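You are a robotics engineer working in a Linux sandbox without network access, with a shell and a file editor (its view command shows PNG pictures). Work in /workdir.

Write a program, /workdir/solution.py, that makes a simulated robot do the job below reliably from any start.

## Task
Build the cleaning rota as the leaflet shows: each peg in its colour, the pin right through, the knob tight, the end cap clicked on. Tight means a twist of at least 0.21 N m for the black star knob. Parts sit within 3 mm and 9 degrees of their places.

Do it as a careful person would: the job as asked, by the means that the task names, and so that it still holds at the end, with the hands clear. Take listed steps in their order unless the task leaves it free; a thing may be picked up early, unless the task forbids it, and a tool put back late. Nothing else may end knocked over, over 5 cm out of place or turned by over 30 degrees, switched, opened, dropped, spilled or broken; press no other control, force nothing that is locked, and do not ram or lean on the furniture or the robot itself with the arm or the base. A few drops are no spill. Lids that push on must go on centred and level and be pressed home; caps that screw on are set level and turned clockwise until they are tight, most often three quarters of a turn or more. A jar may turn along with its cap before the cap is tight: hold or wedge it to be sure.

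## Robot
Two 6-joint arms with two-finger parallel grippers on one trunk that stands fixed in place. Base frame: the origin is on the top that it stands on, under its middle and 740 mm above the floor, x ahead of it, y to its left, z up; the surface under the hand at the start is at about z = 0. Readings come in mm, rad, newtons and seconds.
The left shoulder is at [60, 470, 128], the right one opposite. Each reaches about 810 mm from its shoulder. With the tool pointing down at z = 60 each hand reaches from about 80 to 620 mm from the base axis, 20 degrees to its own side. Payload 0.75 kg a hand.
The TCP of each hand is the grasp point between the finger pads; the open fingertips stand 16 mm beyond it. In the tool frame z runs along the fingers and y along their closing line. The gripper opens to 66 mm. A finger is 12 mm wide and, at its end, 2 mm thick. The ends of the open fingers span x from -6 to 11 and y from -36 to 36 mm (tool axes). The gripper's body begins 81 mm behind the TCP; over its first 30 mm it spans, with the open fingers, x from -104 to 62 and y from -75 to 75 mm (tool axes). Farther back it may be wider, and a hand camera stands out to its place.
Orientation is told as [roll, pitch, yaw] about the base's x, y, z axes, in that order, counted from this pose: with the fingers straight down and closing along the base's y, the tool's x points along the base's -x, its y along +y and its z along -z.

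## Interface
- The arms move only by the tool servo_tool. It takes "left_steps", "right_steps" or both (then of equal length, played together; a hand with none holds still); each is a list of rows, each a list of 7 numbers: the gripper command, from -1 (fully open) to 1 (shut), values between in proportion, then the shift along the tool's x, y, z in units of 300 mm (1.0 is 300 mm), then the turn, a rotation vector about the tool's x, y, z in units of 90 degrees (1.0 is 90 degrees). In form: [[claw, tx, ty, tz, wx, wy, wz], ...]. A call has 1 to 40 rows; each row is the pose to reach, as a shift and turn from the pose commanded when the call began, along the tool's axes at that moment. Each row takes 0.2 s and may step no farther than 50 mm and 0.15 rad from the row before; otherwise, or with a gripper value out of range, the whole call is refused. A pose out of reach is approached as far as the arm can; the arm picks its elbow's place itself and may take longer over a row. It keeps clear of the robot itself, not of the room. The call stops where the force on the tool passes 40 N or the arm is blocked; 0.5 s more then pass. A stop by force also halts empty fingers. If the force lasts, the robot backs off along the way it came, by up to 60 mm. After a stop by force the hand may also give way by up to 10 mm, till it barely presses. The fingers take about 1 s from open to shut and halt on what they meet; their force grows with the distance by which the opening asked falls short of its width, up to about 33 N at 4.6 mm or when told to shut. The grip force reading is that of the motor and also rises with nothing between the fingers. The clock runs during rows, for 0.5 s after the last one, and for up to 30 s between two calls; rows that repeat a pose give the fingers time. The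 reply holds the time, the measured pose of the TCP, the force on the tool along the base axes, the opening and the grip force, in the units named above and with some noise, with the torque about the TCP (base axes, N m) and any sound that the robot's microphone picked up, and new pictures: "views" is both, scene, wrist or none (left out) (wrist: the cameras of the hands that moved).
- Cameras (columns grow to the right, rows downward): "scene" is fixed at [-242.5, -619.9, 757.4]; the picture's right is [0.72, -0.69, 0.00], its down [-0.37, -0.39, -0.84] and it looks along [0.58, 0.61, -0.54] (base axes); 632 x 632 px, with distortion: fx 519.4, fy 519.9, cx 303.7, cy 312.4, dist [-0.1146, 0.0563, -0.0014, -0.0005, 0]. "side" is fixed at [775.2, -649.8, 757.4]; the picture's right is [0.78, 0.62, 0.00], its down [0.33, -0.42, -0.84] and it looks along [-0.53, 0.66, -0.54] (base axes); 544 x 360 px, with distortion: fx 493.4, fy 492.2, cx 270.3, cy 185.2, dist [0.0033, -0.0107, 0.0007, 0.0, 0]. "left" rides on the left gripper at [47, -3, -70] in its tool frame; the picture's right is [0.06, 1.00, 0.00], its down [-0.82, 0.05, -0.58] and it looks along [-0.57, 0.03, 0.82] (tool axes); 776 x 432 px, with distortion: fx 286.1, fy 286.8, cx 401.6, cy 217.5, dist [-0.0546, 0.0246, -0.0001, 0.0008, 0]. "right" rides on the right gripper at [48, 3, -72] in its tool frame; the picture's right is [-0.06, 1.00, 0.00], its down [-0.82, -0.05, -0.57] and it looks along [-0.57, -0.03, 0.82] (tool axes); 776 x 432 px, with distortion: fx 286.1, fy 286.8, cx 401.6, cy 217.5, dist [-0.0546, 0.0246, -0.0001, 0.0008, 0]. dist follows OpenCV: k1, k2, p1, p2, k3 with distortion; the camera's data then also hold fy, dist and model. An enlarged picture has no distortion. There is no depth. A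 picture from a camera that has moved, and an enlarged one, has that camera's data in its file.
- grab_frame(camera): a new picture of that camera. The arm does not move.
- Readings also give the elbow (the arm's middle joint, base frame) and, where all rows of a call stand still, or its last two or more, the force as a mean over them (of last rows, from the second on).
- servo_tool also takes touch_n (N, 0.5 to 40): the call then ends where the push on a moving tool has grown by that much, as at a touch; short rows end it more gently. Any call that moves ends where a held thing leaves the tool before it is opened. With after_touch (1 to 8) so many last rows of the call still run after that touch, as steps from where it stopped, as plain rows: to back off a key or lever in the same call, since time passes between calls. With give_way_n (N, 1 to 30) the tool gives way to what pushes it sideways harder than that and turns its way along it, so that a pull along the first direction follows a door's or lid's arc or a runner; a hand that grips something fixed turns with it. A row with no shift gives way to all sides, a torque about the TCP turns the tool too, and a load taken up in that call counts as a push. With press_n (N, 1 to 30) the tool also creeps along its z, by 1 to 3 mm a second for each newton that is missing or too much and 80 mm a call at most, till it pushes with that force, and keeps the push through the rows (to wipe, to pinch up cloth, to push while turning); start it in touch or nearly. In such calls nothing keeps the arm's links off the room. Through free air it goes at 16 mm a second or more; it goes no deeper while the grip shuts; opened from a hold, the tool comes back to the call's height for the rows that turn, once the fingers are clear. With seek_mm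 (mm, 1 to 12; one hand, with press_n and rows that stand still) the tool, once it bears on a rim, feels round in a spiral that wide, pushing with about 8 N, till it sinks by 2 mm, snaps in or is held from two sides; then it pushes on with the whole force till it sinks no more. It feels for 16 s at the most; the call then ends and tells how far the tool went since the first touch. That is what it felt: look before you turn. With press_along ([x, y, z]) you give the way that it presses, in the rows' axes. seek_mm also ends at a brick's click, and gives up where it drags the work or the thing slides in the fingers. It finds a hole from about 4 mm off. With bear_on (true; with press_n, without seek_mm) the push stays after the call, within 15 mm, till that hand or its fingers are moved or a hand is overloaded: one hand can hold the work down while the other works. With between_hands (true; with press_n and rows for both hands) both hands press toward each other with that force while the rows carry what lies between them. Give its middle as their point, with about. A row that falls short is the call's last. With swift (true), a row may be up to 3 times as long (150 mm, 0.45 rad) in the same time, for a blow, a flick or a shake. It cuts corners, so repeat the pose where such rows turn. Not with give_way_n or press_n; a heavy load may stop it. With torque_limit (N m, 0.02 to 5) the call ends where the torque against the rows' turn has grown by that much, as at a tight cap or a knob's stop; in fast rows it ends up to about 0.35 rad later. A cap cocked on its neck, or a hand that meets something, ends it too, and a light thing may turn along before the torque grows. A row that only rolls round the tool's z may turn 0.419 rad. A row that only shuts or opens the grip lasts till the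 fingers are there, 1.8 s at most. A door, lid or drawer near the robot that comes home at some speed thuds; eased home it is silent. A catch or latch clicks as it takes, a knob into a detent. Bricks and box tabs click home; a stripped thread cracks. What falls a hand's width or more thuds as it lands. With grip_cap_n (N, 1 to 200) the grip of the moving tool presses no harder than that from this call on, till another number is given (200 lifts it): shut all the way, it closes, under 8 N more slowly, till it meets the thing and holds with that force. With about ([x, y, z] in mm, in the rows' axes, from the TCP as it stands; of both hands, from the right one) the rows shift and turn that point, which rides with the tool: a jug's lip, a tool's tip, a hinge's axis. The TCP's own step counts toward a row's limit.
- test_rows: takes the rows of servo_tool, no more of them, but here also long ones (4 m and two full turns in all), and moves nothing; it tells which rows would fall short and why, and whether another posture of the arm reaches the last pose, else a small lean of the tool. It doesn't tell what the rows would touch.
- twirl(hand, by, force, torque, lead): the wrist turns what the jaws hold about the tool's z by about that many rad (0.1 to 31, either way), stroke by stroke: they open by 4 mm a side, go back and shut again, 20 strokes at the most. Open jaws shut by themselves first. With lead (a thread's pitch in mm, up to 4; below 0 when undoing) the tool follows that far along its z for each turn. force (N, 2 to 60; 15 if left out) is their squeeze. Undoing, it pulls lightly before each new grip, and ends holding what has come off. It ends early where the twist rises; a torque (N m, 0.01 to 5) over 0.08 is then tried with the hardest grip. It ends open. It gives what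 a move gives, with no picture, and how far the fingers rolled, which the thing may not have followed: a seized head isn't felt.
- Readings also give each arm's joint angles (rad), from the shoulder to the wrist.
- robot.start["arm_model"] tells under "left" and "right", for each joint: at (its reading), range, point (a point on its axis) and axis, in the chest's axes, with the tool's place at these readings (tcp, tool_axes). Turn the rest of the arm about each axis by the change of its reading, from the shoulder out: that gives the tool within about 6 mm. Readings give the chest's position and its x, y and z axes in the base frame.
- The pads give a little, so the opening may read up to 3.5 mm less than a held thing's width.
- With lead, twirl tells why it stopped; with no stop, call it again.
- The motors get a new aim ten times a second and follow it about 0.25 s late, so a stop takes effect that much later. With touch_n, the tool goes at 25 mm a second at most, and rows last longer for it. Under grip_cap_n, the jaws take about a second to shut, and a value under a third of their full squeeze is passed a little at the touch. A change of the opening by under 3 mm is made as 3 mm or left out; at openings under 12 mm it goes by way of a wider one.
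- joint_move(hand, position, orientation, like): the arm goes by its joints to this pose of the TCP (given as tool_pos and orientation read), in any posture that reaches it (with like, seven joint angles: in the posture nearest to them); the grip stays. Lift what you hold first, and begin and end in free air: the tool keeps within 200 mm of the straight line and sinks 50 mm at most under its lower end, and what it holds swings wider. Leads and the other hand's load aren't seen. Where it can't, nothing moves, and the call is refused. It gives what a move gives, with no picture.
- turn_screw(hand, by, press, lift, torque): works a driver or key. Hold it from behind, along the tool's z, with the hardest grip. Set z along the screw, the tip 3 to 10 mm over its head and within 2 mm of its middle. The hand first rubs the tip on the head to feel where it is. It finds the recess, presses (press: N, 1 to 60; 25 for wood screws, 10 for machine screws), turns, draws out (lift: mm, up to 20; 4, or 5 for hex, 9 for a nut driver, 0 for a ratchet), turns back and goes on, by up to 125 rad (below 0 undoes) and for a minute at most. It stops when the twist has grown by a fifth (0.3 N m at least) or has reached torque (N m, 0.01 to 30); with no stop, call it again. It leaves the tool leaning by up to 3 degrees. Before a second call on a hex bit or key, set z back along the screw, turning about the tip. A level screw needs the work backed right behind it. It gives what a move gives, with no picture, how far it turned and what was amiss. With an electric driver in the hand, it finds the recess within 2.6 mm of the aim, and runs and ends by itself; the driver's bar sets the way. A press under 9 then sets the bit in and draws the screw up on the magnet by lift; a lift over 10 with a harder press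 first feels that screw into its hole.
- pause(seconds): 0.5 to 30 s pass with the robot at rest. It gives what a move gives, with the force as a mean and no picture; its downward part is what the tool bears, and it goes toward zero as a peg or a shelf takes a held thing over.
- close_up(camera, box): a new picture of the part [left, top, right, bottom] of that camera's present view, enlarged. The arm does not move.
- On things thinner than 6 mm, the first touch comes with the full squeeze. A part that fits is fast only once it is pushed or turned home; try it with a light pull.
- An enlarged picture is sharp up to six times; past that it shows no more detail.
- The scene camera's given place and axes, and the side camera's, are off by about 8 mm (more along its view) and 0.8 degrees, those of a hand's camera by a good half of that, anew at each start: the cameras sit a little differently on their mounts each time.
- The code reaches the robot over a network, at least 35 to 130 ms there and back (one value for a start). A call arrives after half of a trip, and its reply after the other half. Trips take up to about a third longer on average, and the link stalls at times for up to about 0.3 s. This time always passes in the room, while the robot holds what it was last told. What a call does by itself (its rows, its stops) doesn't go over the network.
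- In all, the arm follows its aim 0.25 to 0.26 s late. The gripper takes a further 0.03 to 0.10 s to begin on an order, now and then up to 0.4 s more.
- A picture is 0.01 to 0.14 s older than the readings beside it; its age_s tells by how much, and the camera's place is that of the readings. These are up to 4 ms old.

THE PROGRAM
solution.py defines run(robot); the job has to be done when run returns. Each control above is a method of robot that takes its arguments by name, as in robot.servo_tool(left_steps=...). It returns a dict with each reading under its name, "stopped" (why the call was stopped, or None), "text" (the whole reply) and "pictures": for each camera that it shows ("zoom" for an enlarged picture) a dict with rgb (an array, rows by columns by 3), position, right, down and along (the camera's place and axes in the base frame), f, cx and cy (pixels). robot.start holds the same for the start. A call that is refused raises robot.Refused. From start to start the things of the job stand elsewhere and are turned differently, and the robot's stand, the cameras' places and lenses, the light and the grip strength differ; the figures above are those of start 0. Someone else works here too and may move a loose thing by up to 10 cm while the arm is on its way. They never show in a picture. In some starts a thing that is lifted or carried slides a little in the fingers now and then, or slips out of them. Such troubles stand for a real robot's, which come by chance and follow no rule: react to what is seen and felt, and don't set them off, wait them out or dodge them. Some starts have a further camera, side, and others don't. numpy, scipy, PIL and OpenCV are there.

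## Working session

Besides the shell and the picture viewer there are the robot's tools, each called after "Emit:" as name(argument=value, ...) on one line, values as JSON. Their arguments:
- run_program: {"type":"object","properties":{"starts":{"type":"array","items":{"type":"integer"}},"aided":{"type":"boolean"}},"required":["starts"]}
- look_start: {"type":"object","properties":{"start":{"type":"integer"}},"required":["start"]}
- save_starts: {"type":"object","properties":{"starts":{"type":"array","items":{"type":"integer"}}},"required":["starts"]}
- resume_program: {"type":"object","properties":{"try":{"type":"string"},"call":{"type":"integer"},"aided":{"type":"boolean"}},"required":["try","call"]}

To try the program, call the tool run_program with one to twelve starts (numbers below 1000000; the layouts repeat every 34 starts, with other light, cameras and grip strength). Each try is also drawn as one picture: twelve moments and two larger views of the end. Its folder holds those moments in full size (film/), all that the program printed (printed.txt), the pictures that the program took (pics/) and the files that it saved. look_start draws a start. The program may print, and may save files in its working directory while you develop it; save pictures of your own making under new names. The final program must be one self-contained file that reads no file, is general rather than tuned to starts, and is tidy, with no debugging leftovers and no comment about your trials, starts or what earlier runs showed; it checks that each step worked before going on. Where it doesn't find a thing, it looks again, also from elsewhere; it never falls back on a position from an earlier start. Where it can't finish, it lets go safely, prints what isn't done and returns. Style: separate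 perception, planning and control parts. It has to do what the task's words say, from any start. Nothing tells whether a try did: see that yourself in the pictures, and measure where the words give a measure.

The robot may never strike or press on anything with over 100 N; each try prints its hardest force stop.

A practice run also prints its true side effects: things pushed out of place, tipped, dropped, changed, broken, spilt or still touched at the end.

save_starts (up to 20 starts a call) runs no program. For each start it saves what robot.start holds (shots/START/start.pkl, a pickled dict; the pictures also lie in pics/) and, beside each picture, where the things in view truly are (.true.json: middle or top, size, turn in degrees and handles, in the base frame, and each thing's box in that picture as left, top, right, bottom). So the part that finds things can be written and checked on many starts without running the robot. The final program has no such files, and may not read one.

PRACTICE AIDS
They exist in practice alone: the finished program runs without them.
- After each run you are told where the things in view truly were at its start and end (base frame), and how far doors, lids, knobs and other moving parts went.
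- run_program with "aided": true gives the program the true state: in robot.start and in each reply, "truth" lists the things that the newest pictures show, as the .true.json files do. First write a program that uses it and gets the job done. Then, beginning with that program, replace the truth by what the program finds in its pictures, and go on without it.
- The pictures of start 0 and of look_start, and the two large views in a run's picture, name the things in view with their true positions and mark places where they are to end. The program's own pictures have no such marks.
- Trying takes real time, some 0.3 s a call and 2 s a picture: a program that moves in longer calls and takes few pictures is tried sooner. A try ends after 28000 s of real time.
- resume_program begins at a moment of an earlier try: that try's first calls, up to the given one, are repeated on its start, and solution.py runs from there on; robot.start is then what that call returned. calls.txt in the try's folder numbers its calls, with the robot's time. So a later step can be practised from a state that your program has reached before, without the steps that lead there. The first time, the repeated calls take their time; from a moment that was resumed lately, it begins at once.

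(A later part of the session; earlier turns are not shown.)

```bash
cd /workdir; wc -l src/*; cat dev/build.sh
```

```text
    22 src/00_head.py
   156 src/10_geometry.py
   185 src/20_parts.py
    75 src/25_kit.py
   176 src/30_views.py
    61 src/35_colour.py
   112 src/40_fit.py
    92 src/45_votes.py
   331 src/50_scene.py
   283 src/60_plan.py
   178 src/70_arm.py
   450 src/80_build.py
  2121 total
#!/bin/bash
# usage: build.sh [extra files...]  (no extra: final)
cd /workdir; cat src/*.py "$@" > solution.py; python3 -m py_compile solution.py && wc -l solution.py
```

```bash
cd /workdir; cat src/80_build.py
```

```text
# ======================================================================================
# Control: the job
# ======================================================================================

class Builder:
    """Works through the leaflet with one arm at a time."""

    def __init__(self, robot):
        self.arms = [Arm(robot, side) for side in STATIONS]
        self.hands = [arm.hand for arm in self.arms]
        self.scene = Scene(make_parts(), [arm.chain.shoulder for arm in self.arms])
        self.arm, self.held, self.load, self.span = self.arms[0], None, None, 0.0
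        self.surveys, self.calibrated = 0, False

    # ---- moving about

    def use(self, hand):
        if hand is not self.arm.hand:
            self.go(PARKED)
            self.arm = self.arms[self.hands.index(hand)]

    def body(self, opening, load=None):
        return Body(self.arm.hand, opening, self.scene.obstacles(), load)

    def go(self, goal):
        """Takes the arm round the obstacles to a posture, or to a pose of its tool."""
        arm = self.arm
        body = self.body(max(arm.opening, arm.asked_opening), self.load)
        route = body.route(arm.angles, goal if goal.ndim == 1 else arm.hand.solve(goal))
        if route is None:
            raise Setback("there is no free way")
        arm.travel(route)

    def back_off(self):
        """Lifts the hand out of whatever it is at, and off the post if it is near."""
        arm, board = self.arm, self.scene.board.place
        tip = apply(arm.tool, PAD)
        by_post = board is not None and length((tip - board[:3, 3])[:2]) < 90
        rise = (POST_TOP + 35 if by_post else 55) - tip[2]
        if rise > 0:
            arm.slide(rise * UP)

    # ---- looking

    def tour(self, postures):
        """Views from those of the postures that the arm can get to."""
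        views, self.arm.asked_opening = [], Arm.WIDE
        for posture in postures:
            with contextlib.suppress(Setback):
                self.go(posture)
                views.append(self.arm.look())
        return views

    def survey(self):
        """Looks over the table with both hands, each time from slightly different places."""
        views, swing = [], (0, 3, -3)[self.surveys % 3]
        self.surveys += 1
        for arm in self.arms[::-1]:
            self.use(arm.hand)
            views += self.tour(station(arm.chain, bearing + swing, *rest) for bearing, *rest in STATIONS[arm.side])
            arm.hand.table = table_colour([view for view in views if view.hand is arm.hand])
        TRACE("SURVEY", len(views))  # DEV
        if not self.calibrated:
            calibrate(self.hands, views)
            self.scene.find_board(Votes(views))
            calibrate(self.hands, views, self.scene.board.place)
            self.calibrated = True
        votes = Votes(views)
        self.scene.find_board(votes)
        if any(part.built for part in self.scene.parts):
            self.scene.review(near := self.look_round())
            votes.views = views + near
        self.scene.take_stock(votes)
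        TRACE("found", *["%s %.2f" % (p.name[:3], p.score if p.place is not None else -1) for p in self.scene.parts if not p.built])  # DEV

    def over_post(self, height, roll):
        """Chooses the arm nearest to the post, and gives its posture that points down on it."""
        spot = apply(self.scene.board.place, height * UP)
        self.use(min(self.hands, key=lambda hand: length(hand.chain.shoulder - spot)))
        return above(self.arm.hand, spot, roll)

    def look_round(self):
        """Views of the rota from three sides."""
        views = self.tour([self.over_post(170, roll) for roll in (-2.0, 0, 2.0)])
        if not views or not self.scene.track(self.scene.board, views):
            raise Setback("the board is not where it was")
        return views

    def verify(self, part):
        """Makes sure that a part is in its place and no peg is gone: at a glance, or else from three sides."""
        scene, views = self.scene, [self.arm.look()]
        if part.is_peg:
            scene.track(scene.named["disc"], views)
        plain = scene.confirm(part, views) and not any(scene.is_missed(peg, views) for peg in scene.parts if peg.done)
        if not plain and scene.review(self.look_round()):
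            raise Setback("it is not in its place, or has jolted others out of theirs")

    def screens(self, view):
        return [Thing(self.load.shape, view.tool @ self.load.place)] if self.load else []

    def sight(self, thing, view, close_up=None):
        """Makes sure of the place of the board or of a built part."""
        if not self.scene.track(thing, [view], screens=self.screens(view), close_up=close_up):
            raise Setback(f"the {thing.name} is not where it was")

    def check_load(self, view, close_up=None):
        """Measures how the load sits in the fingers. Returns False if it has slid."""
        if not self.grips():
            raise Setback("it has slipped in the fingers")
        return self.load.track(view, close_up)

    # ---- taking and putting down

    def grips(self):
        return -4 < self.arm.opening - self.span < 2

    def hover(self, part, transfer):
        """Has a close look at a part from above its grip. Returns False if it lies the other way round."""
        self.span, self.arm.asked_opening = transfer.width, transfer.opening
        self.go(shifted(part.place @ transfer.grip, 45 * UP))
        views = [self.arm.look()]
        there = self.scene.track(part, views, (0.4 if part.shape is PIN else 0.33) * 0.75 ** part.doubts(part.middle))
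        if part.is_peg and self.scene.reverse(part, views):
            return False
        if not there:
            part.refuted += (part.middle,)
            raise Setback("it is not where it was")
        return True

    def take(self, part, transfer):
        arm, grip = self.arm, transfer.grip
        tool = part.place @ grip
        arm.travel(arm.hand.solve(shifted(tool, np.outer([28, 20], UP))))
        for height in (12, 5, 0.3, 0, -0.3, -0.6):
            left = (apply(arm.tool, PAD) - apply(tool, PAD))[2]
            if left < 1.1:
                break
            miss = arm.approach(PAD, apply(tool, PAD) + min(height, left - 1) * UP)
            if miss[2] < -6 and arm.push > 6:
                raise Setback("something is in the way of the fingers")
        arm.set_fingers(0)
        held = inverse(arm.tool) @ part.place
        TRACE("  shut", arm.opening, apply(held, apply(grip, PAD)) - PAD, miss)  # DEV
        if not self.grips():
            arm.set_fingers(transfer.opening)
            raise Setback("the fingers missed it")
        # The pads centre what they take, and square what is flat.
        if part.shape is PLATE:
            held = turned(held, rot_of(np.cross(held[:3, 1], [0, held[1, 1], 0])), PAD)
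        held[1, 3] -= apply(held, apply(grip, PAD))[1]
        self.held, self.load, part.place, part.handled = part, Load(part.shape, held), None, True
        arm.slide(35 * UP)
        self.check_load(arm.look())

    def carry(self, places, drop, rise):
        """Brings the load above the handiest of some places, and returns that place."""
        place = handiest(self.held, self.load.place, places, self.body(self.span + FINGER_ROOM), drop, rise)
        if place is None:
            raise Setback("it cannot be set down as it is held")
        self.go(shifted(place, rise * UP) @ inverse(self.load.place))
        return place

    def level(self, place, *heights):
        """Turns the load as it is to be at a place, and comes down through some heights above it."""
        self.arm.travel(self.arm.hand.solve(shifted(place, np.outer(heights, UP)) @ inverse(self.load.place)))

    def release(self, place, rise=45):
        self.arm.set_fingers(self.arm.opening + FINGER_ROOM + 1.5)
        self.held.place, self.held, self.load = place, None, None
        self.arm.slide(rise * UP, step=20)

    def put_down(self, places):
        part, place = self.held, self.carry(places, 0, 25)
        self.load.track(self.arm.look())
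        self.level(place, 22, 16)
        for height in (9, 3, -0.3):
            if self.arm.approach(self.load.place[:3, 3], place[:3, 3] + height * UP)[2] < -10:
                self.scene.clutter.append(Thing(part.shape, place))
                raise Setback("something lies where it was to be put")
        self.release(place)
        if not self.scene.track(part, [self.arm.look()]):
            raise Setback("it did not stay where it was put")

    def free_hand(self):
        """Gets the hand clear, and puts what it still holds on the table."""
        if not self.held and self.arm.asked_opening < self.arm.opening - 3:
            self.arm.set_fingers(self.arm.opening + FINGER_ROOM + 5)
        for way in (self.put_aside, self.put_aside, self.let_go):
            self.back_off()
            if not self.held or self.arm.opening < 2:
                self.held = self.load = None
                return
            with contextlib.suppress(*TROUBLES):
                way()
        if self.held:
            raise Setback("the hand cannot be freed")

    def put_aside(self):
        places = rests(self.held, self.hands, self.scene.obstacles())
        if not places or handiest(self.held, self.load.place, places, self.body(self.span + FINGER_ROOM), 0, 25) is None:
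            places = rests_as_held(self.load, self.hands, self.scene.obstacles())
        self.put_down(places)

    def let_go(self):
        """Lowers the load onto whatever is under it, and leaves it there."""
        depths = np.arange(1.0, 300, 2)
        body = self.body(self.span + FINGER_ROOM, self.load)
        angles = self.arm.hand.solve(shifted(self.arm.tool, np.outer(-depths, UP)))
        free = body.reaches(angles) & (np.minimum(*body.gap(np.nan_to_num(angles))) > 2)
        self.arm.slide(-depths[free.argmin()] * UP)
        self.release(None)

    # ---- fitting

    def line_up(self, closely):
        """Measures the load and what it goes into, from the same view. Returns False if the load has slid."""
        part, view = self.held, self.arm.look()
        close_up = self.arm.close_up(view, apply(view.tool, self.load.middle)) if closely else None
        if not self.check_load(view, close_up):
            return False
        for name in dict.fromkeys(("board", *part.guides)):
            self.sight(self.scene.named[name], view, close_up if name == "disc" else None)
        return True

    def steer(self, height, aside=0.0):
        """Brings the load's foot to its lane at some height. Returns what is left to go."""
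        part, lane = self.held, shifted(self.scene.lane(self.held, self.load.place, height), aside)
        if part.is_peg or part.dive or height > part.entry - 4:
            self.arm.glide(lane @ inverse(self.load.place), self.load.place[:3, 3])
        else:
            self.arm.approach(self.load.place[:3, 3], lane[:3, 3])
        miss = (lane - self.arm.tool @ self.load.place)[:3, 3]
        TRACE("  down", height, "%.2f %.2f %.2f" % tuple(miss), self.arm.push)  # DEV
        return miss

    def load_height(self):
        """How far the load is above its built place."""
        return (self.arm.tool @ self.load.place - self.scene.goal(self.held, self.held.host))[2, 3]

    def poise(self, part, aside, tolerance):
        """Brings the load to just above where it begins to engage. Returns whether it is centred there."""
        if not self.line_up(closely=False):
            return False
        for height in (12, 9, 6):
            self.steer(part.entry + height)
        if not self.line_up(closely=part.shape is not DISC):
            return False
        early, late = ((3.7, 1.6), (-0.5, -1)) if part.is_peg else ((3.5,), (1.8, 0.9, 0.3))
        for height in early:
            self.steer(part.entry + height, aside)
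        return any(length(self.steer(part.entry + height, aside)[:2]) < tolerance for height in late)

    def lower(self, part, aside):
        """Lowers the load along its lane. Returns False if it is held up."""
        def held_up():
            return self.load_height() > height + 2 or self.arm.push > free + 14

        free = self.arm.push
        heights = np.linspace(part.entry - 5.5, part.drop, int((part.entry - 5.5 - part.drop) / 7) + 2)
        for height in (part.entry - 1, part.entry - 3, *heights):
            self.steer(height, aside)
            if held_up() and not part.dive:
                self.arm.slide(-3 * UP)
                TRACE("  more", self.load_height(), self.arm.push)  # DEV
            if held_up():
                return self.load_height() < part.drop + (9 if part.shape is PIN else 1.5 if part.dive else 3)
        return True

    def lower_peg(self, peg, aside):
        """Lowers a peg in small steps, with an eye on the loose disc, since a jolt
        would throw the other pegs out. Returns False as soon as the peg bears on it."""
        def dip():
            view = self.arm.look()
            return self.scene.dip(peg, view, self.screens(view))

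        level = dip()
        for height in np.linspace(peg.entry - 2.3, peg.drop, 8):
            self.steer(height, aside)
            allowed = 0.007 if height > peg.entry - 7 else 0.015
            if self.load_height() > height + 2 or height > peg.drop and dip() > level + allowed:
                return self.load_height() < peg.drop + 3
        return True

    def insert(self, part):
        arm, scene, balks = self.arm, self.scene, 0
        lower, tolerance, pace = (self.lower_peg, 0.5, 0.3) if part.is_peg else (self.lower, 0.6, 1.0)
        spun = self.carry(scene.goal(part), part.drop, part.entry + 16)
        self.load.place = self.load.place @ inverse(spun) @ scene.goal(part)
        search = pace * (SEARCH[:, ::-1] if part.dive else SEARCH)
        for attempt in range(len(search)):
            aside = arm.tool[:3, :2] @ (PARALLAX + search[balks]) * [1, 1, 0]
            if self.poise(part, aside, tolerance + 0.03 * attempt):
                if lower(part, aside):
                    break
                balks += 1
                TRACE("BALK")  # DEV
            arm.slide((part.entry + 18 - self.load_height()) * UP, self.load.place[:3, 3], 2)
            self.level(scene.lane(part, self.load.place, part.entry), 24, 16)
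        else:
            raise Setback("it does not go in")
        self.release(scene.goal(part, part.host), max(45, part.entry - part.drop + 15))
        part.built = True
        self.verify(part)

    def twist(self, angle, limit):
        """Takes a new grip on the knob and turns it clockwise. Returns whether the twist reached the limit."""
        arm, knob = self.arm, self.scene.named["knob"]
        if lobes := (arm.angles[5] + ROLL_REACH + 0.15) // LOBE:
            arm.roll(-lobes * LOBE)
        self.sight(self.scene.board, arm.look())
        for height in (7.5, 5.5, 3.5):
            target = apply(self.scene.goal(knob), height * UP)
            arm.approach(FINGER_END, target)
        arm.set_fingers(0)
        angle = min(angle, ROLL_REACH - arm.angles[5])
        stopped = arm.opening > 21 and arm.roll(angle, THREAD * angle, torque_limit=limit)
        TRACE("  twist", angle, stopped, arm.angles[5] + ROLL_REACH, "%.2f" % arm.reply[arm.side + "_ft_torque"][2], arm.opening, target - apply(arm.tool, FINGER_END), np.array(arm.reply[arm.side + "_ft_force"]), truth("knob"), truth("board"))  # DEV
        arm.ease()
        arm.set_fingers(knob.width + 16)
        arm.slide(8 * UP, FINGER_END)
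        return stopped

    def tighten(self, knob):
        """Runs the knob down its thread, pulls it up hard, and tests that it then bears more than the twist asked."""
        posture = self.over_post(POST_TOP + 35, -ROLL_REACH)
        self.arm.asked_opening = knob.width + 16
        self.go(posture)
        for _ in range(14):
            if self.twist(2 * ROLL_REACH, 0.12):
                self.twist(0.6, TIGHT + 0.11)
                if self.twist(0.5, TIGHT + 0.02):
                    break
        else:
            raise Setback("it does not get tight")
        self.check_down(knob)

    def press(self, part, aside=(0, 0)):
        """Presses a part home with the shut fingertips, till it clicks or bears a hard push."""
        posture = self.over_post(POST_TOP + 45, 0)
        arm = self.arm
        arm.asked_opening = 0
        self.go(posture)
        self.sight(self.scene.board, arm.look())
        top = apply(part.place, part.shape.height * UP) + arm.tool[:3, :2] @ aside
        for height in (15, 10, 7, 4.5, 2):
            arm.approach(FINGER_TIP, top + height * UP)
        for _ in range(24):
            if "snap" in arm.sounds or arm.push > 33:
                break
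            arm.slide(-1.5 * UP, FINGER_TIP)
            TRACE("  press", apply(arm.tool, FINGER_TIP) - apply(self.scene.goal(part), part.shape.height * UP), np.array(arm.reply[arm.side + "_ft_force"]))  # DEV
        else:
            raise Setback("the fingertips did not meet it")
        part.clicked = "snap" in arm.sounds
        arm.ease()
        self.check_down(part)

    def click_on(self, cap):
        """Presses the cap on its middle, and then round about that, till it clicks."""
        for aside in PRESS_SPOTS:
            if not cap.clicked:
                self.press(cap, aside)

    def check_down(self, part):
        self.arm.slide(40 * UP)
        self.arm.set_fingers(part.width + 16)
        part.place = self.scene.goal(part)
        self.verify(part)
        if self.scene.rise(part, part.place) > 2.5:
            raise Setback("it is not right down")

    # ---- the whole job

    def install(self, part):
        for _ in range(8):
            if part.built:
                break
            if part.place is None:
                part.refuted = ()
                raise Setback("it is not to be seen")
            transfer = plan_transfer(part, self.scene.goal(part), self.hands, self.scene.obstacles(part))
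            if transfer is None:
                part.refuted += (part.middle,) * (not part.doubts(part.middle))
                raise Setback("the fingers cannot get at it")
            self.use(transfer.hand)
            TRACE(part.name.upper(), self.arm.side, np.degrees(np.arctan2(transfer.grip[2, 0], -transfer.grip[2, 2])), transfer.cost, "relay" * (transfer.rest is not None), STATE(self))  # DEV
            if not self.hover(part, transfer):
                continue
            self.take(part, transfer)
            self.arm.sounds = ""
            if transfer.rest is None:
                self.insert(part)
            else:
                self.put_down(transfer.rest)
        else:
            raise Setback("no grip on it suits its place")
        if part.shape is KNOB:
            self.tighten(part)
        elif part.shape is CAP:
            self.click_on(part)
        elif part.shape is PIN and self.scene.rise(part, part.place) > 2.5:
            self.press(part)
        part.done = True

    def next_part(self):
        """The first part that is not done. The pegs go in so that the disc stays balanced; a troublesome one waits."""
        todo = [part for part in self.scene.parts if not part.done]
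        if todo and todo[0].is_peg:
            weight = LOCK / 2 + sum(part.goal for part in self.scene.parts if part.is_peg and part.done)
            return min((part for part in todo if part.is_peg),
                       key=lambda part: (part.setbacks > 1, length((weight + part.goal)[:2])))
        return todo[0] if todo else None

    def build(self):
        """After every setback, frees the hand and takes stock of the table anew."""
        for _ in range(ROUNDS):
            part = self.scene.board
            try:
                self.free_hand()
                self.survey()
                while part := self.next_part():
                    self.install(part)
                    upcoming = self.next_part()
                    stage_ends = upcoming is None or part.is_peg and not upcoming.is_peg
                    if stage_ends and self.scene.review(self.look_round()):
                        raise Setback("not everything has stayed in its place")
                return
            except TROUBLES as setback:
                print(f"{part.name}: {setback}")
                TRACE("SETBACK", part.name, setback, "" if isinstance(setback, Setback) else "CRASH " + _tb.format_exc())  # DEV
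                part.setbacks += 1
                if part.setbacks > GIVE_UP:
                    return

    def finish(self):
        for step in (self.free_hand, lambda: self.go(PARKED)):
            with contextlib.suppress(*TROUBLES):
                step()
        undone = [part.name for part in self.scene.parts if not part.done]
        undone += ["a click from the cap"] * (not self.scene.named["cap"].clicked)
        print("Not done: " + ", ".join(undone) if undone else "The rota is built.")


def run(robot):
    builder = Builder(robot)
    RESUME(builder)  # DEV
    builder.build()
    builder.finish()
```

```bash
cd /workdir; cat src/50_scene.py
```

```text
class Scene:
    """What is known of the things on the table."""

    def __init__(self, parts, shoulders):
        self.board, self.parts = Part("board", BOARD, play=(1.5, 1.5, 0.7, 0.1, 0.1, 1), match=0.48), parts
        self.named = {thing.name: thing for thing in [self.board, *parts]}
        self.holders = [Part("rack", RACK), Part("stand", STAND), Part("block", BLOCK)]
        self.trunk = [Thing(Shape([lathed([(48, 0), (48, 70)]), lathed([(32, 0), (32, 900)])]))]
        self.trunk += [Thing(Shape([lathed([(117, 0), (117, 86)], None, at)])) for at in shoulders]
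        self.clutter, self.foreign = [], np.zeros(Votes.SIZE[:2], bool)
        self.forget()

    def forget(self):
        """Drops what was known of everything but the board and what is built on it."""
        self.fixed, self.bare, self.tidy = self.trunk[:], np.zeros(Votes.SIZE[:2]), np.ones(Votes.SIZE[:2])
        for thing in self.holders + self.parts:
            if not thing.built:
                thing.place = None

    def things(self, *left_out):
        return [thing for thing in [self.board, *self.holders, *self.parts, *self.fixed]
                if thing.place is not None and thing not in left_out]

    def obstacles(self, *left_out):
        return self.things(*left_out) + self.clutter

    def goal(self, part, host="board"):
        """The built place of a part, reckoned from the board or from another part."""
        return self.named[host].place @ pose(np.subtract(part.goal, self.named[host].goal))

    def lane(self, part, held, height):
        """The pose that a part, held so in the tool's frame, has to have at some height above its built place."""
        if part.shape is PLATE:
            return self.plate_lane(part, np.sign(held[0, 0]), height)
        if part.shape is PIN:
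            return self.pin_lane(part, height)
        if part.is_peg:
            return self.peg_lane(part, height)
        # A pointer that is let go snug against the post does not droop.
        snug = 1.4 * unit(LOCK) * (part.shape is POINTER and height < 3)
        return self.goal(part, part.host) @ pose(height * UP + snug)

    def pin_lane(self, pin, height):
        """The pin leans with a drooping pointer, which would otherwise clamp it, and on its way
        down it draws the holes of the pointer, the disc and the socket into line."""
        socket, disc, pointer = (inverse(self.board.place) @ self.named[name].place @ pose(LOCK + 4 * UP)
                                 for name in pin.guides)
        bearing = np.interp(height, [8, 14, 23, 30], [heading(hole[:3, 3]) for hole in (socket, disc, disc, pointer)])
        lean, z = np.clip(pointer[2, 1] - 0.12, 0, 0.045), pin.goal[2] + height
        radius = length(pointer[:2, 3]) + lean * (z - pointer[2, 3])
        return self.board.place @ pose(rot(2, bearing) @ [radius, 0, z], rot(0, lean))

    def peg_lane(self, peg, height):
        """Once in its hole, a peg keeps to the inner side, where rubbing does not rock the disc. On its
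        way down it turns the disc back if that has crept round within the play of the pin."""
        disc = self.named["disc"]
        skew = (inverse(self.board.place) @ disc.place)[1, 0]
        back = (skew + 0.005 * np.sign(skew)) * (abs(skew) > 0.022) * np.interp(height, [2, 12], [1, 0])
        inward = -0.35 * unit(peg.goal * [1, 1, 0]) * (height < peg.entry - 2)
        return disc.place @ pose(rot(2, -back) @ (peg.goal - disc.goal) + inward + height * UP)

    def plate_lane(self, plate, end, height):
        """The corner that the camera sees goes in first. It is pushed to the slot's end, so that the other clears."""
        along = np.interp(height, [1, 5, 10, 12], [0.3, 1.3, 1.3, -2.5])
        dive = np.interp(height, [1, 7], [0, plate.dive])
        return self.goal(plate) @ pose([end * along, 0, height], rot(1, end * dive))

    def rise(self, part, place):
        """By how much, at most, a part at this place stands above its built place."""
        off = inverse(self.goal(part, part.host)) @ place
        return (apply(off, part.shape.corners) - part.shape.corners)[:, 2].max()

    def is_home(self, part, place):
        """Whether a part at this place sits in or on what takes it."""
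        off = inverse(self.goal(part, part.host)) @ place
        *aside, above = apply(off, part.shape.middle) - part.shape.middle
        return (np.hypot(*aside) < 3 + 4 * part.captive and above > -4 and off[2, 2] > 0.95
                and self.rise(part, place) < (16 if part.captive else 4.5 if part.shape is CAP else 3)
                and (not part.yaws or abs(off[0, 0]) > 0.95))

    def is_missed(self, part, views):
        """Whether the views show the empty hole of a peg, whose ring alone looks much like the peg."""
        if not part.is_peg:
            return False
        hole = Thing(PEG_HOLE, self.goal(part, "disc"))
        fit = Fit(PEG_HOLE, hole.place, views, [0.5, 0.5, 0, 0, 0, 0],
                  screens=neighbours(hole, self.things(part, self.named["disc"]))).refine()
        if fit.score > 0.5: TRACE("  hole", part.name, fit)  # DEV
        return fit.seen > 0.5 and fit.score > 0.56

    def dip(self, peg, view, screens):
        """The angle by which a view shows the disc rocked over the spacer's rim toward a peg's hole."""
        disc = self.named["disc"]
        hinge = disc.place @ pose(rotation=rot(2, heading(peg.goal))) @ pose([16, 0, 0])
        fit = Fit(DISC, disc.place, [view], [0.6, 0.6, 0.15, 0.5, 1.5, 1], hinge,
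                  [*screens, *neighbours(disc, self.things(disc))]).refine()
        TRACE("  dip", fit, "%.2f" % np.degrees(fit.twist[4] * fit.spread[4]), fit.twist * fit.spread * [1, 1, 1, 57, 57, 57])  # DEV
        return fit.twist[4] * fit.spread[4]

    def move(self, thing, place):
        for part in self.parts:
            if part.built and thing.name in ("board", part.host):
                part.place = place @ inverse(thing.place) @ part.place
        thing.place = place

    def track(self, thing, views, least=None, screens=(), close_up=None):
        """Corrects the place of a thing from new views, unless it is hidden in them.
        Returns False if they show that it is not there."""
        screens = [*screens, *neighbours(thing, self.things(thing))]
        if thing.built or thing is self.board:
            spread, frame, wider = np.array(thing.play), thing.place, 3
        else:
            turn = 3 if thing.yaws or abs(thing.place[2, 2]) < 0.9 else 0
            spread, frame, wider = np.array([2, 2, 0.2, 0, 0, turn]), None, [3, 3, 1, 0, 0, 3]
        near, far = (Fit(thing.shape, thing.place, views, spread * scale, frame, screens).search().refine()
                     for scale in (1, wider))
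        fit = far if far.score > near.score + 0.08 and far.seen > 0.5 * near.seen else near
        TRACE("  track", thing.name, "FAR" * (fit is far), fit, fit.twist * fit.spread * [1, 1, 1, 57, 57, 57])  # DEV
        if fit.seen > 0.05 and fit.score > (least or thing.match):
            self.move(thing, (fit.refine(close_up) if close_up else fit).place)
            if close_up: TRACE("   zoom", fit, fit.twist * fit.spread * [1, 1, 1, 57, 57, 57])  # DEV
            return True
        return fit.seen < 0.1

    def reverse(self, peg, views):
        """Turns a peg's place end for end if the views show it so. Returns whether they do."""
        spread, screens = [3, 3, 0.2, 0, 0, 3 * (abs(peg.place[2, 2]) < 0.9)], neighbours(peg, self.things(peg))
        old, new = (Fit(peg.shape, place, views, spread, screens=screens).search().refine()
                    for place in (peg.place, peg.shape.reversed(peg.place)))
        if wrong := new.score > max(old.score + 0.08, 0.4) and new.seen > 0.5 * old.seen:
            peg.place = new.place
        TRACE("  reverse", old, new, wrong)  # DEV
        return wrong

    def confirm(self, part, views):
        """Whether the views show a part in its built place."""
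        return not self.is_missed(part, views) and self.track(part, views) and self.is_home(part, part.place)

    def review(self, views):
        """Follows the built parts, and takes back those that have not stayed in their places. Returns these."""
        astray = [part for part in self.parts
                  if part.built and not self.confirm(part, views) and not (part.captive and part.done)]
        for part in astray:
            part.built = part.done = False
        return astray

    def grounds(self, part, others):
        """Maps of the height of what a part may rest on, each with how likely that is."""
        table, tops = self.bare.copy(), np.full_like(self.bare, np.nan)
        for thing in others:
            corners = apply(thing.place, thing.shape.solids[0].corners)
            under = Votes.footprint([corners])
            table[under] = np.nan
            if thing.shape in (BOARD, DISC, RACK):
                tops[under] = corners[:, 2].max()
        return [(table, 1.0), (tops, 1.0 if part.handled else 0.7)] if part in self.parts else [(table, 1.0)]

    def seats(self, part, views):
        """The places that holders and the board have for a part."""
        seats = [holder.place @ pose(seat) for holder in self.holders
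                 if holder.place is not None and holder.name == part.holder for seat in SEATS[holder.name]]
        if part.handled and self.named[part.host].place is not None and not self.is_missed(part, views):
            seats += [shifted(self.goal(part, part.host), height * UP) for height in ((0, 9) if part.is_peg else (0,))]
        return seats

    def is_decoy(self, part, place):
        """Whether what looks like a part at this place is known to be something else."""
        if part.handled and Votes.read(self.foreign, apply(place, part.shape.middle)):
            return True
        return (part.is_peg and self.named["disc"].place is not None and abs(place[2, 2]) > 0.9
                and length((place - self.goal(part, "disc"))[:2, 3]) < 20)

    def sightings(self, part, votes, others):
        """Fits of the part at its likeliest places."""
        top, guesses, fits = part.shape.solids[-1], [], []
        likely = np.minimum(self.tidy / 0.85, 1) * 0.6 ** part.doubts(votes.spots(0))
        for (ground, odds), posture in itertools.product(self.grounds(part, others), part.postures):
            vacant = [(merit, place) for merit, place in votes.guesses(part.shape, posture, ground, likely ** 2)
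                      if is_vacant(Thing(part.shape, place), others) and not self.is_decoy(part, place)]
            guesses += [(odds * merit * 0.85 ** rank, odds, place) for rank, (merit, place) in enumerate(vacant)]
        guesses.sort(key=lambda guess: -guess[0])
        guesses = [guess[1:] for guess in guesses[:8] if guess[0] > 0.45 * guesses[0][0]]
        guesses += [(1.05 if part.handled else 1.25, place) for place in self.seats(part, votes.views)
                    if not part.is_peg or votes.read(votes.share(top.paint), apply(place, top.corners.mean(0))) > 0.1]
        if part.place is not None:
            guesses.append((1.0, part.place))
        for odds, place in guesses:
            screens, turn = neighbours(Thing(part.shape, place), others), 250 / part.shape.radius
            fit = Fit(part.shape, place, votes.views, [2.5, 2.5, 0.4, 0, 0, turn], screens=screens).search(200).refine()
            if part.handled:
                askew = Fit(part.shape, fit.place, votes.views, [3, 3, 3, turn, turn, turn], screens=screens)
                if askew.search().refine().score > fit.score + 0.06 and part.shape.lowest(askew.place) > -4:
                    fit = askew
            if 0.3 < place[2, 2] < 0.95 and clearance(set(others) - set(self.fixed), apply(place, top.corners)).min() > 6:
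                odds /= 2       # it would lean on nothing
            if part.shape is BLOCK:
                odds *= min(Fit(BLOCK_HOLE, fit.place, votes.views, [1, 1, 0, 0, 0, 0]).refine().score / 0.7, 1) ** 2
            fit.score *= odds * votes.read(likely, apply(fit.place, part.shape.middle))
            fits.append(fit)
        return fits

    def find(self, parts, votes, least):
        """Gives each place to the part that matches it best."""
        fits = [(part, fit) for part in parts for fit in self.sightings(part, votes, self.things())]
        self.fits = fits  # DEV
        for part, fit in sorted(fits, key=lambda pair: -pair[1].score):
            home = part.handled and self.is_home(part, fit.place)
            if part.place is None and fit.score > least and (home or is_vacant(fit, self.things())):
                part.place, part.built = fit.place, home
                part.score = fit.score  # DEV

    def find_board(self, votes):
        fits = [fit for fit in self.sightings(self.board, votes, self.fixed) if fit.score > 0.3]
        if not fits:
            raise Setback("the board is not to be seen")
        # Only the socket tells the quarter turns of the sheet apart, until the disc hides it.
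        places = max(fits, key=lambda fit: fit.score).place @ pose(rotation=rot(2, np.arange(4) * np.pi / 2))
        if self.named["disc"].handled:
            merits = places[:, :3, 0] @ self.board.place[:3, 0]
        else:
            merits = [sum(votes.read(votes.share("red"), spot) for spot in apply(place, circle(6, 24, LOCK)))
                      for place in places]
        self.move(self.board, places[np.argmax(merits)])

    def take_stock(self, votes):
        """Finds all that is not built yet, and whatever else stands on the table."""
        rack, stand, block = self.holders
        loose, plate = [part for part in self.parts if not part.built], self.named["plate"]
        # The title faces the robot at first; its outline alone does not tell its front from its back.
        back = [1, 0, 0] if plate.place is None else plate.place[:3, 1]
        self.forget()
        self.find([rack] + [part for part in loose if part.shape is DISC], votes, 0.3)
        self.map_leaflets(votes)
        stand.shape = STAND_WITH_PLATE
        self.find([stand], votes, 0.25)
        stand.shape = STAND
        self.map_tidiness(votes)
        self.find([block], votes, 0.3)
        self.bare[ndimage.binary_dilation(self.covered(votes, 36), iterations=2)] = np.nan
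        self.map_tidiness(votes)
        self.find([part for part in loose if part.shape is not DISC], votes, 0.2)
        self.map_clutter(votes)
        if plate.place is not None and plate.place[:3, 1] @ back < 0:
            plate.place = plate.place @ pose(rotation=rot(2, np.pi))

    def footprints(self, margin):
        covered = Votes.footprint([apply(thing.place, thing.shape.corners) for thing in self.things()])
        return ndimage.binary_dilation(covered, np.ones((3, 3)), int(margin / Votes.CELL[0]))

    def covered(self, votes, width):
        """Where unknown things of at least this width hide the table."""
        cells = int(width / Votes.CELL[0])
        return ndimage.binary_opening((votes.heights() > 0) & ~self.footprints(6), np.ones((cells, cells)))

    def map_tidiness(self, votes):
        """How much of what lies round each spot is bare table or a known thing."""
        known = 1.0 * ((votes.share("table")[..., 0] > 0.15) | self.footprints(6))
        outer, inner = (size ** 2 * ndimage.uniform_filter(known, size) for size in (27, 15))
        self.tidy = (outer - inner) / (27 ** 2 - 15 ** 2)

    def map_leaflets(self, votes):
        """Whatever covers the table broadly up to its far edge is taken as a sheet leaning away."""
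        broad = self.covered(votes, 51)
        spots = votes.spots(0)
        far = spots[:, 0, 0] < 660
        behind = np.cumprod(broad[far][::-1], 0)[::-1]
        patches, count = ndimage.label(behind * ~behind[spots[far, 0, 0] < 430].any(0))
        for patch in range(1, count + 1):
            foot = rim_of(spots[far][patches == patch], 2)
            self.fixed.append(Thing(Shape([Solid(np.vstack([foot, foot + [173, 0, 300]]))])))
        self.bare[Votes.footprint([thing.shape.corners for thing in self.fixed])] = np.nan

    def map_clutter(self, votes):
        heights, spots = votes.heights(), votes.spots(0)
        patches = ndimage.label(ndimage.binary_opening((heights > 6) & ~self.footprints(6), np.ones((3, 3))))[0]
        strange = np.isin(patches, patches[~self.footprints(21)]) & (patches > 0) & (spots[..., 0] > 0)
        if not any(part.handled for part in self.parts):
            self.foreign = ndimage.binary_dilation(strange, iterations=2)
        tiles = (patches * 1e4 + spots[..., :2] // 120 @ [100, 1])[strange]
        self.clutter = [Thing(Shape([prism(rim_of(spots[strange][tiles == tile], 2),
                                           np.percentile(heights[strange][tiles == tile], 80))]))
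                        for tile in np.unique(tiles)]


def rim_of(spots, margin):
    """A coarse convex outline round some spots on the table."""
    grown = (spots[:, None] + oblong(-margin, margin, -margin, margin, 0)).reshape(-1, 3)
    rim = cv2.approxPolyDP(cv2.convexHull(grown[:, :2].astype(np.float32)), 1.5, True)[:, 0]
    return np.c_[rim, np.zeros(len(rim))]


def is_vacant(thing, others):
    """Whether the core of a thing's top piece is clear of the others."""
    corners = apply(thing.place, thing.shape.solids[-1].corners)
    return clearance(others, (corners + corners.mean(0)) / 2, 5.0).min() > 0


def neighbours(thing, others):
    return [other for other in others
            if length(other.middle - thing.middle) < other.shape.radius + thing.shape.radius + 85]


class Load(Thing):
    """A thing in the fingers, placed in the tool's frame."""

    last_view = None

    def looks_changed(self, view):
        """Whether the edges within its outline lie elsewhere than in the view before."""
        pieces = [apply(view.tool @ self.place, solid.corners) for solid in self.shape.solids]
        within = ndimage.binary_erosion(view.cover(pieces) & view.free, iterations=3)
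        before, now = (unit(each.edges[within].ravel()) for each in (self.last_view or view, view))
        return before @ now < 0.74

    def track(self, view, close_up=None):
        """Corrects its place; a plate stays in the plane of the pads. Returns False if it has clearly slid."""
        def fit(spread):
            spread = np.multiply(spread, [1, 0, 1, 0, 1, 0] if self.shape is PLATE else 1)
            shape = HELD_COLLAR if self.shape is COLLAR else self.shape
            return Fit(shape, view.tool @ self.place, [view], spread, view.tool @ pose(PAD), lenient=True)

        steady = fit([0.7, 0.3, 0.6, 0.5, 1.2, 0.5]).refine()
        slid = fit([3, 0.3, 3, 0.5, 8, 4 if self.shape is DISC else 0.5]).search().refine()
        # Edges behind it can feign a slide.
        doubt = 0.1 + (0.005 if self.looks_changed(view) else 0.025) * slid.twist @ slid.twist
        best = slid if slid.score > steady.score + doubt else steady
        TRACE("  held", steady, steady.twist * steady.spread * [1, 1, 1, 57, 57, 57], "SLID" if best is slid else "or", slid, slid.twist * slid.spread * [1, 1, 1, 57, 57, 57])  # DEV
        self.place, self.last_view = inverse(view.tool) @ (best.refine(close_up) if close_up else best).place, view
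        return best is steady
```

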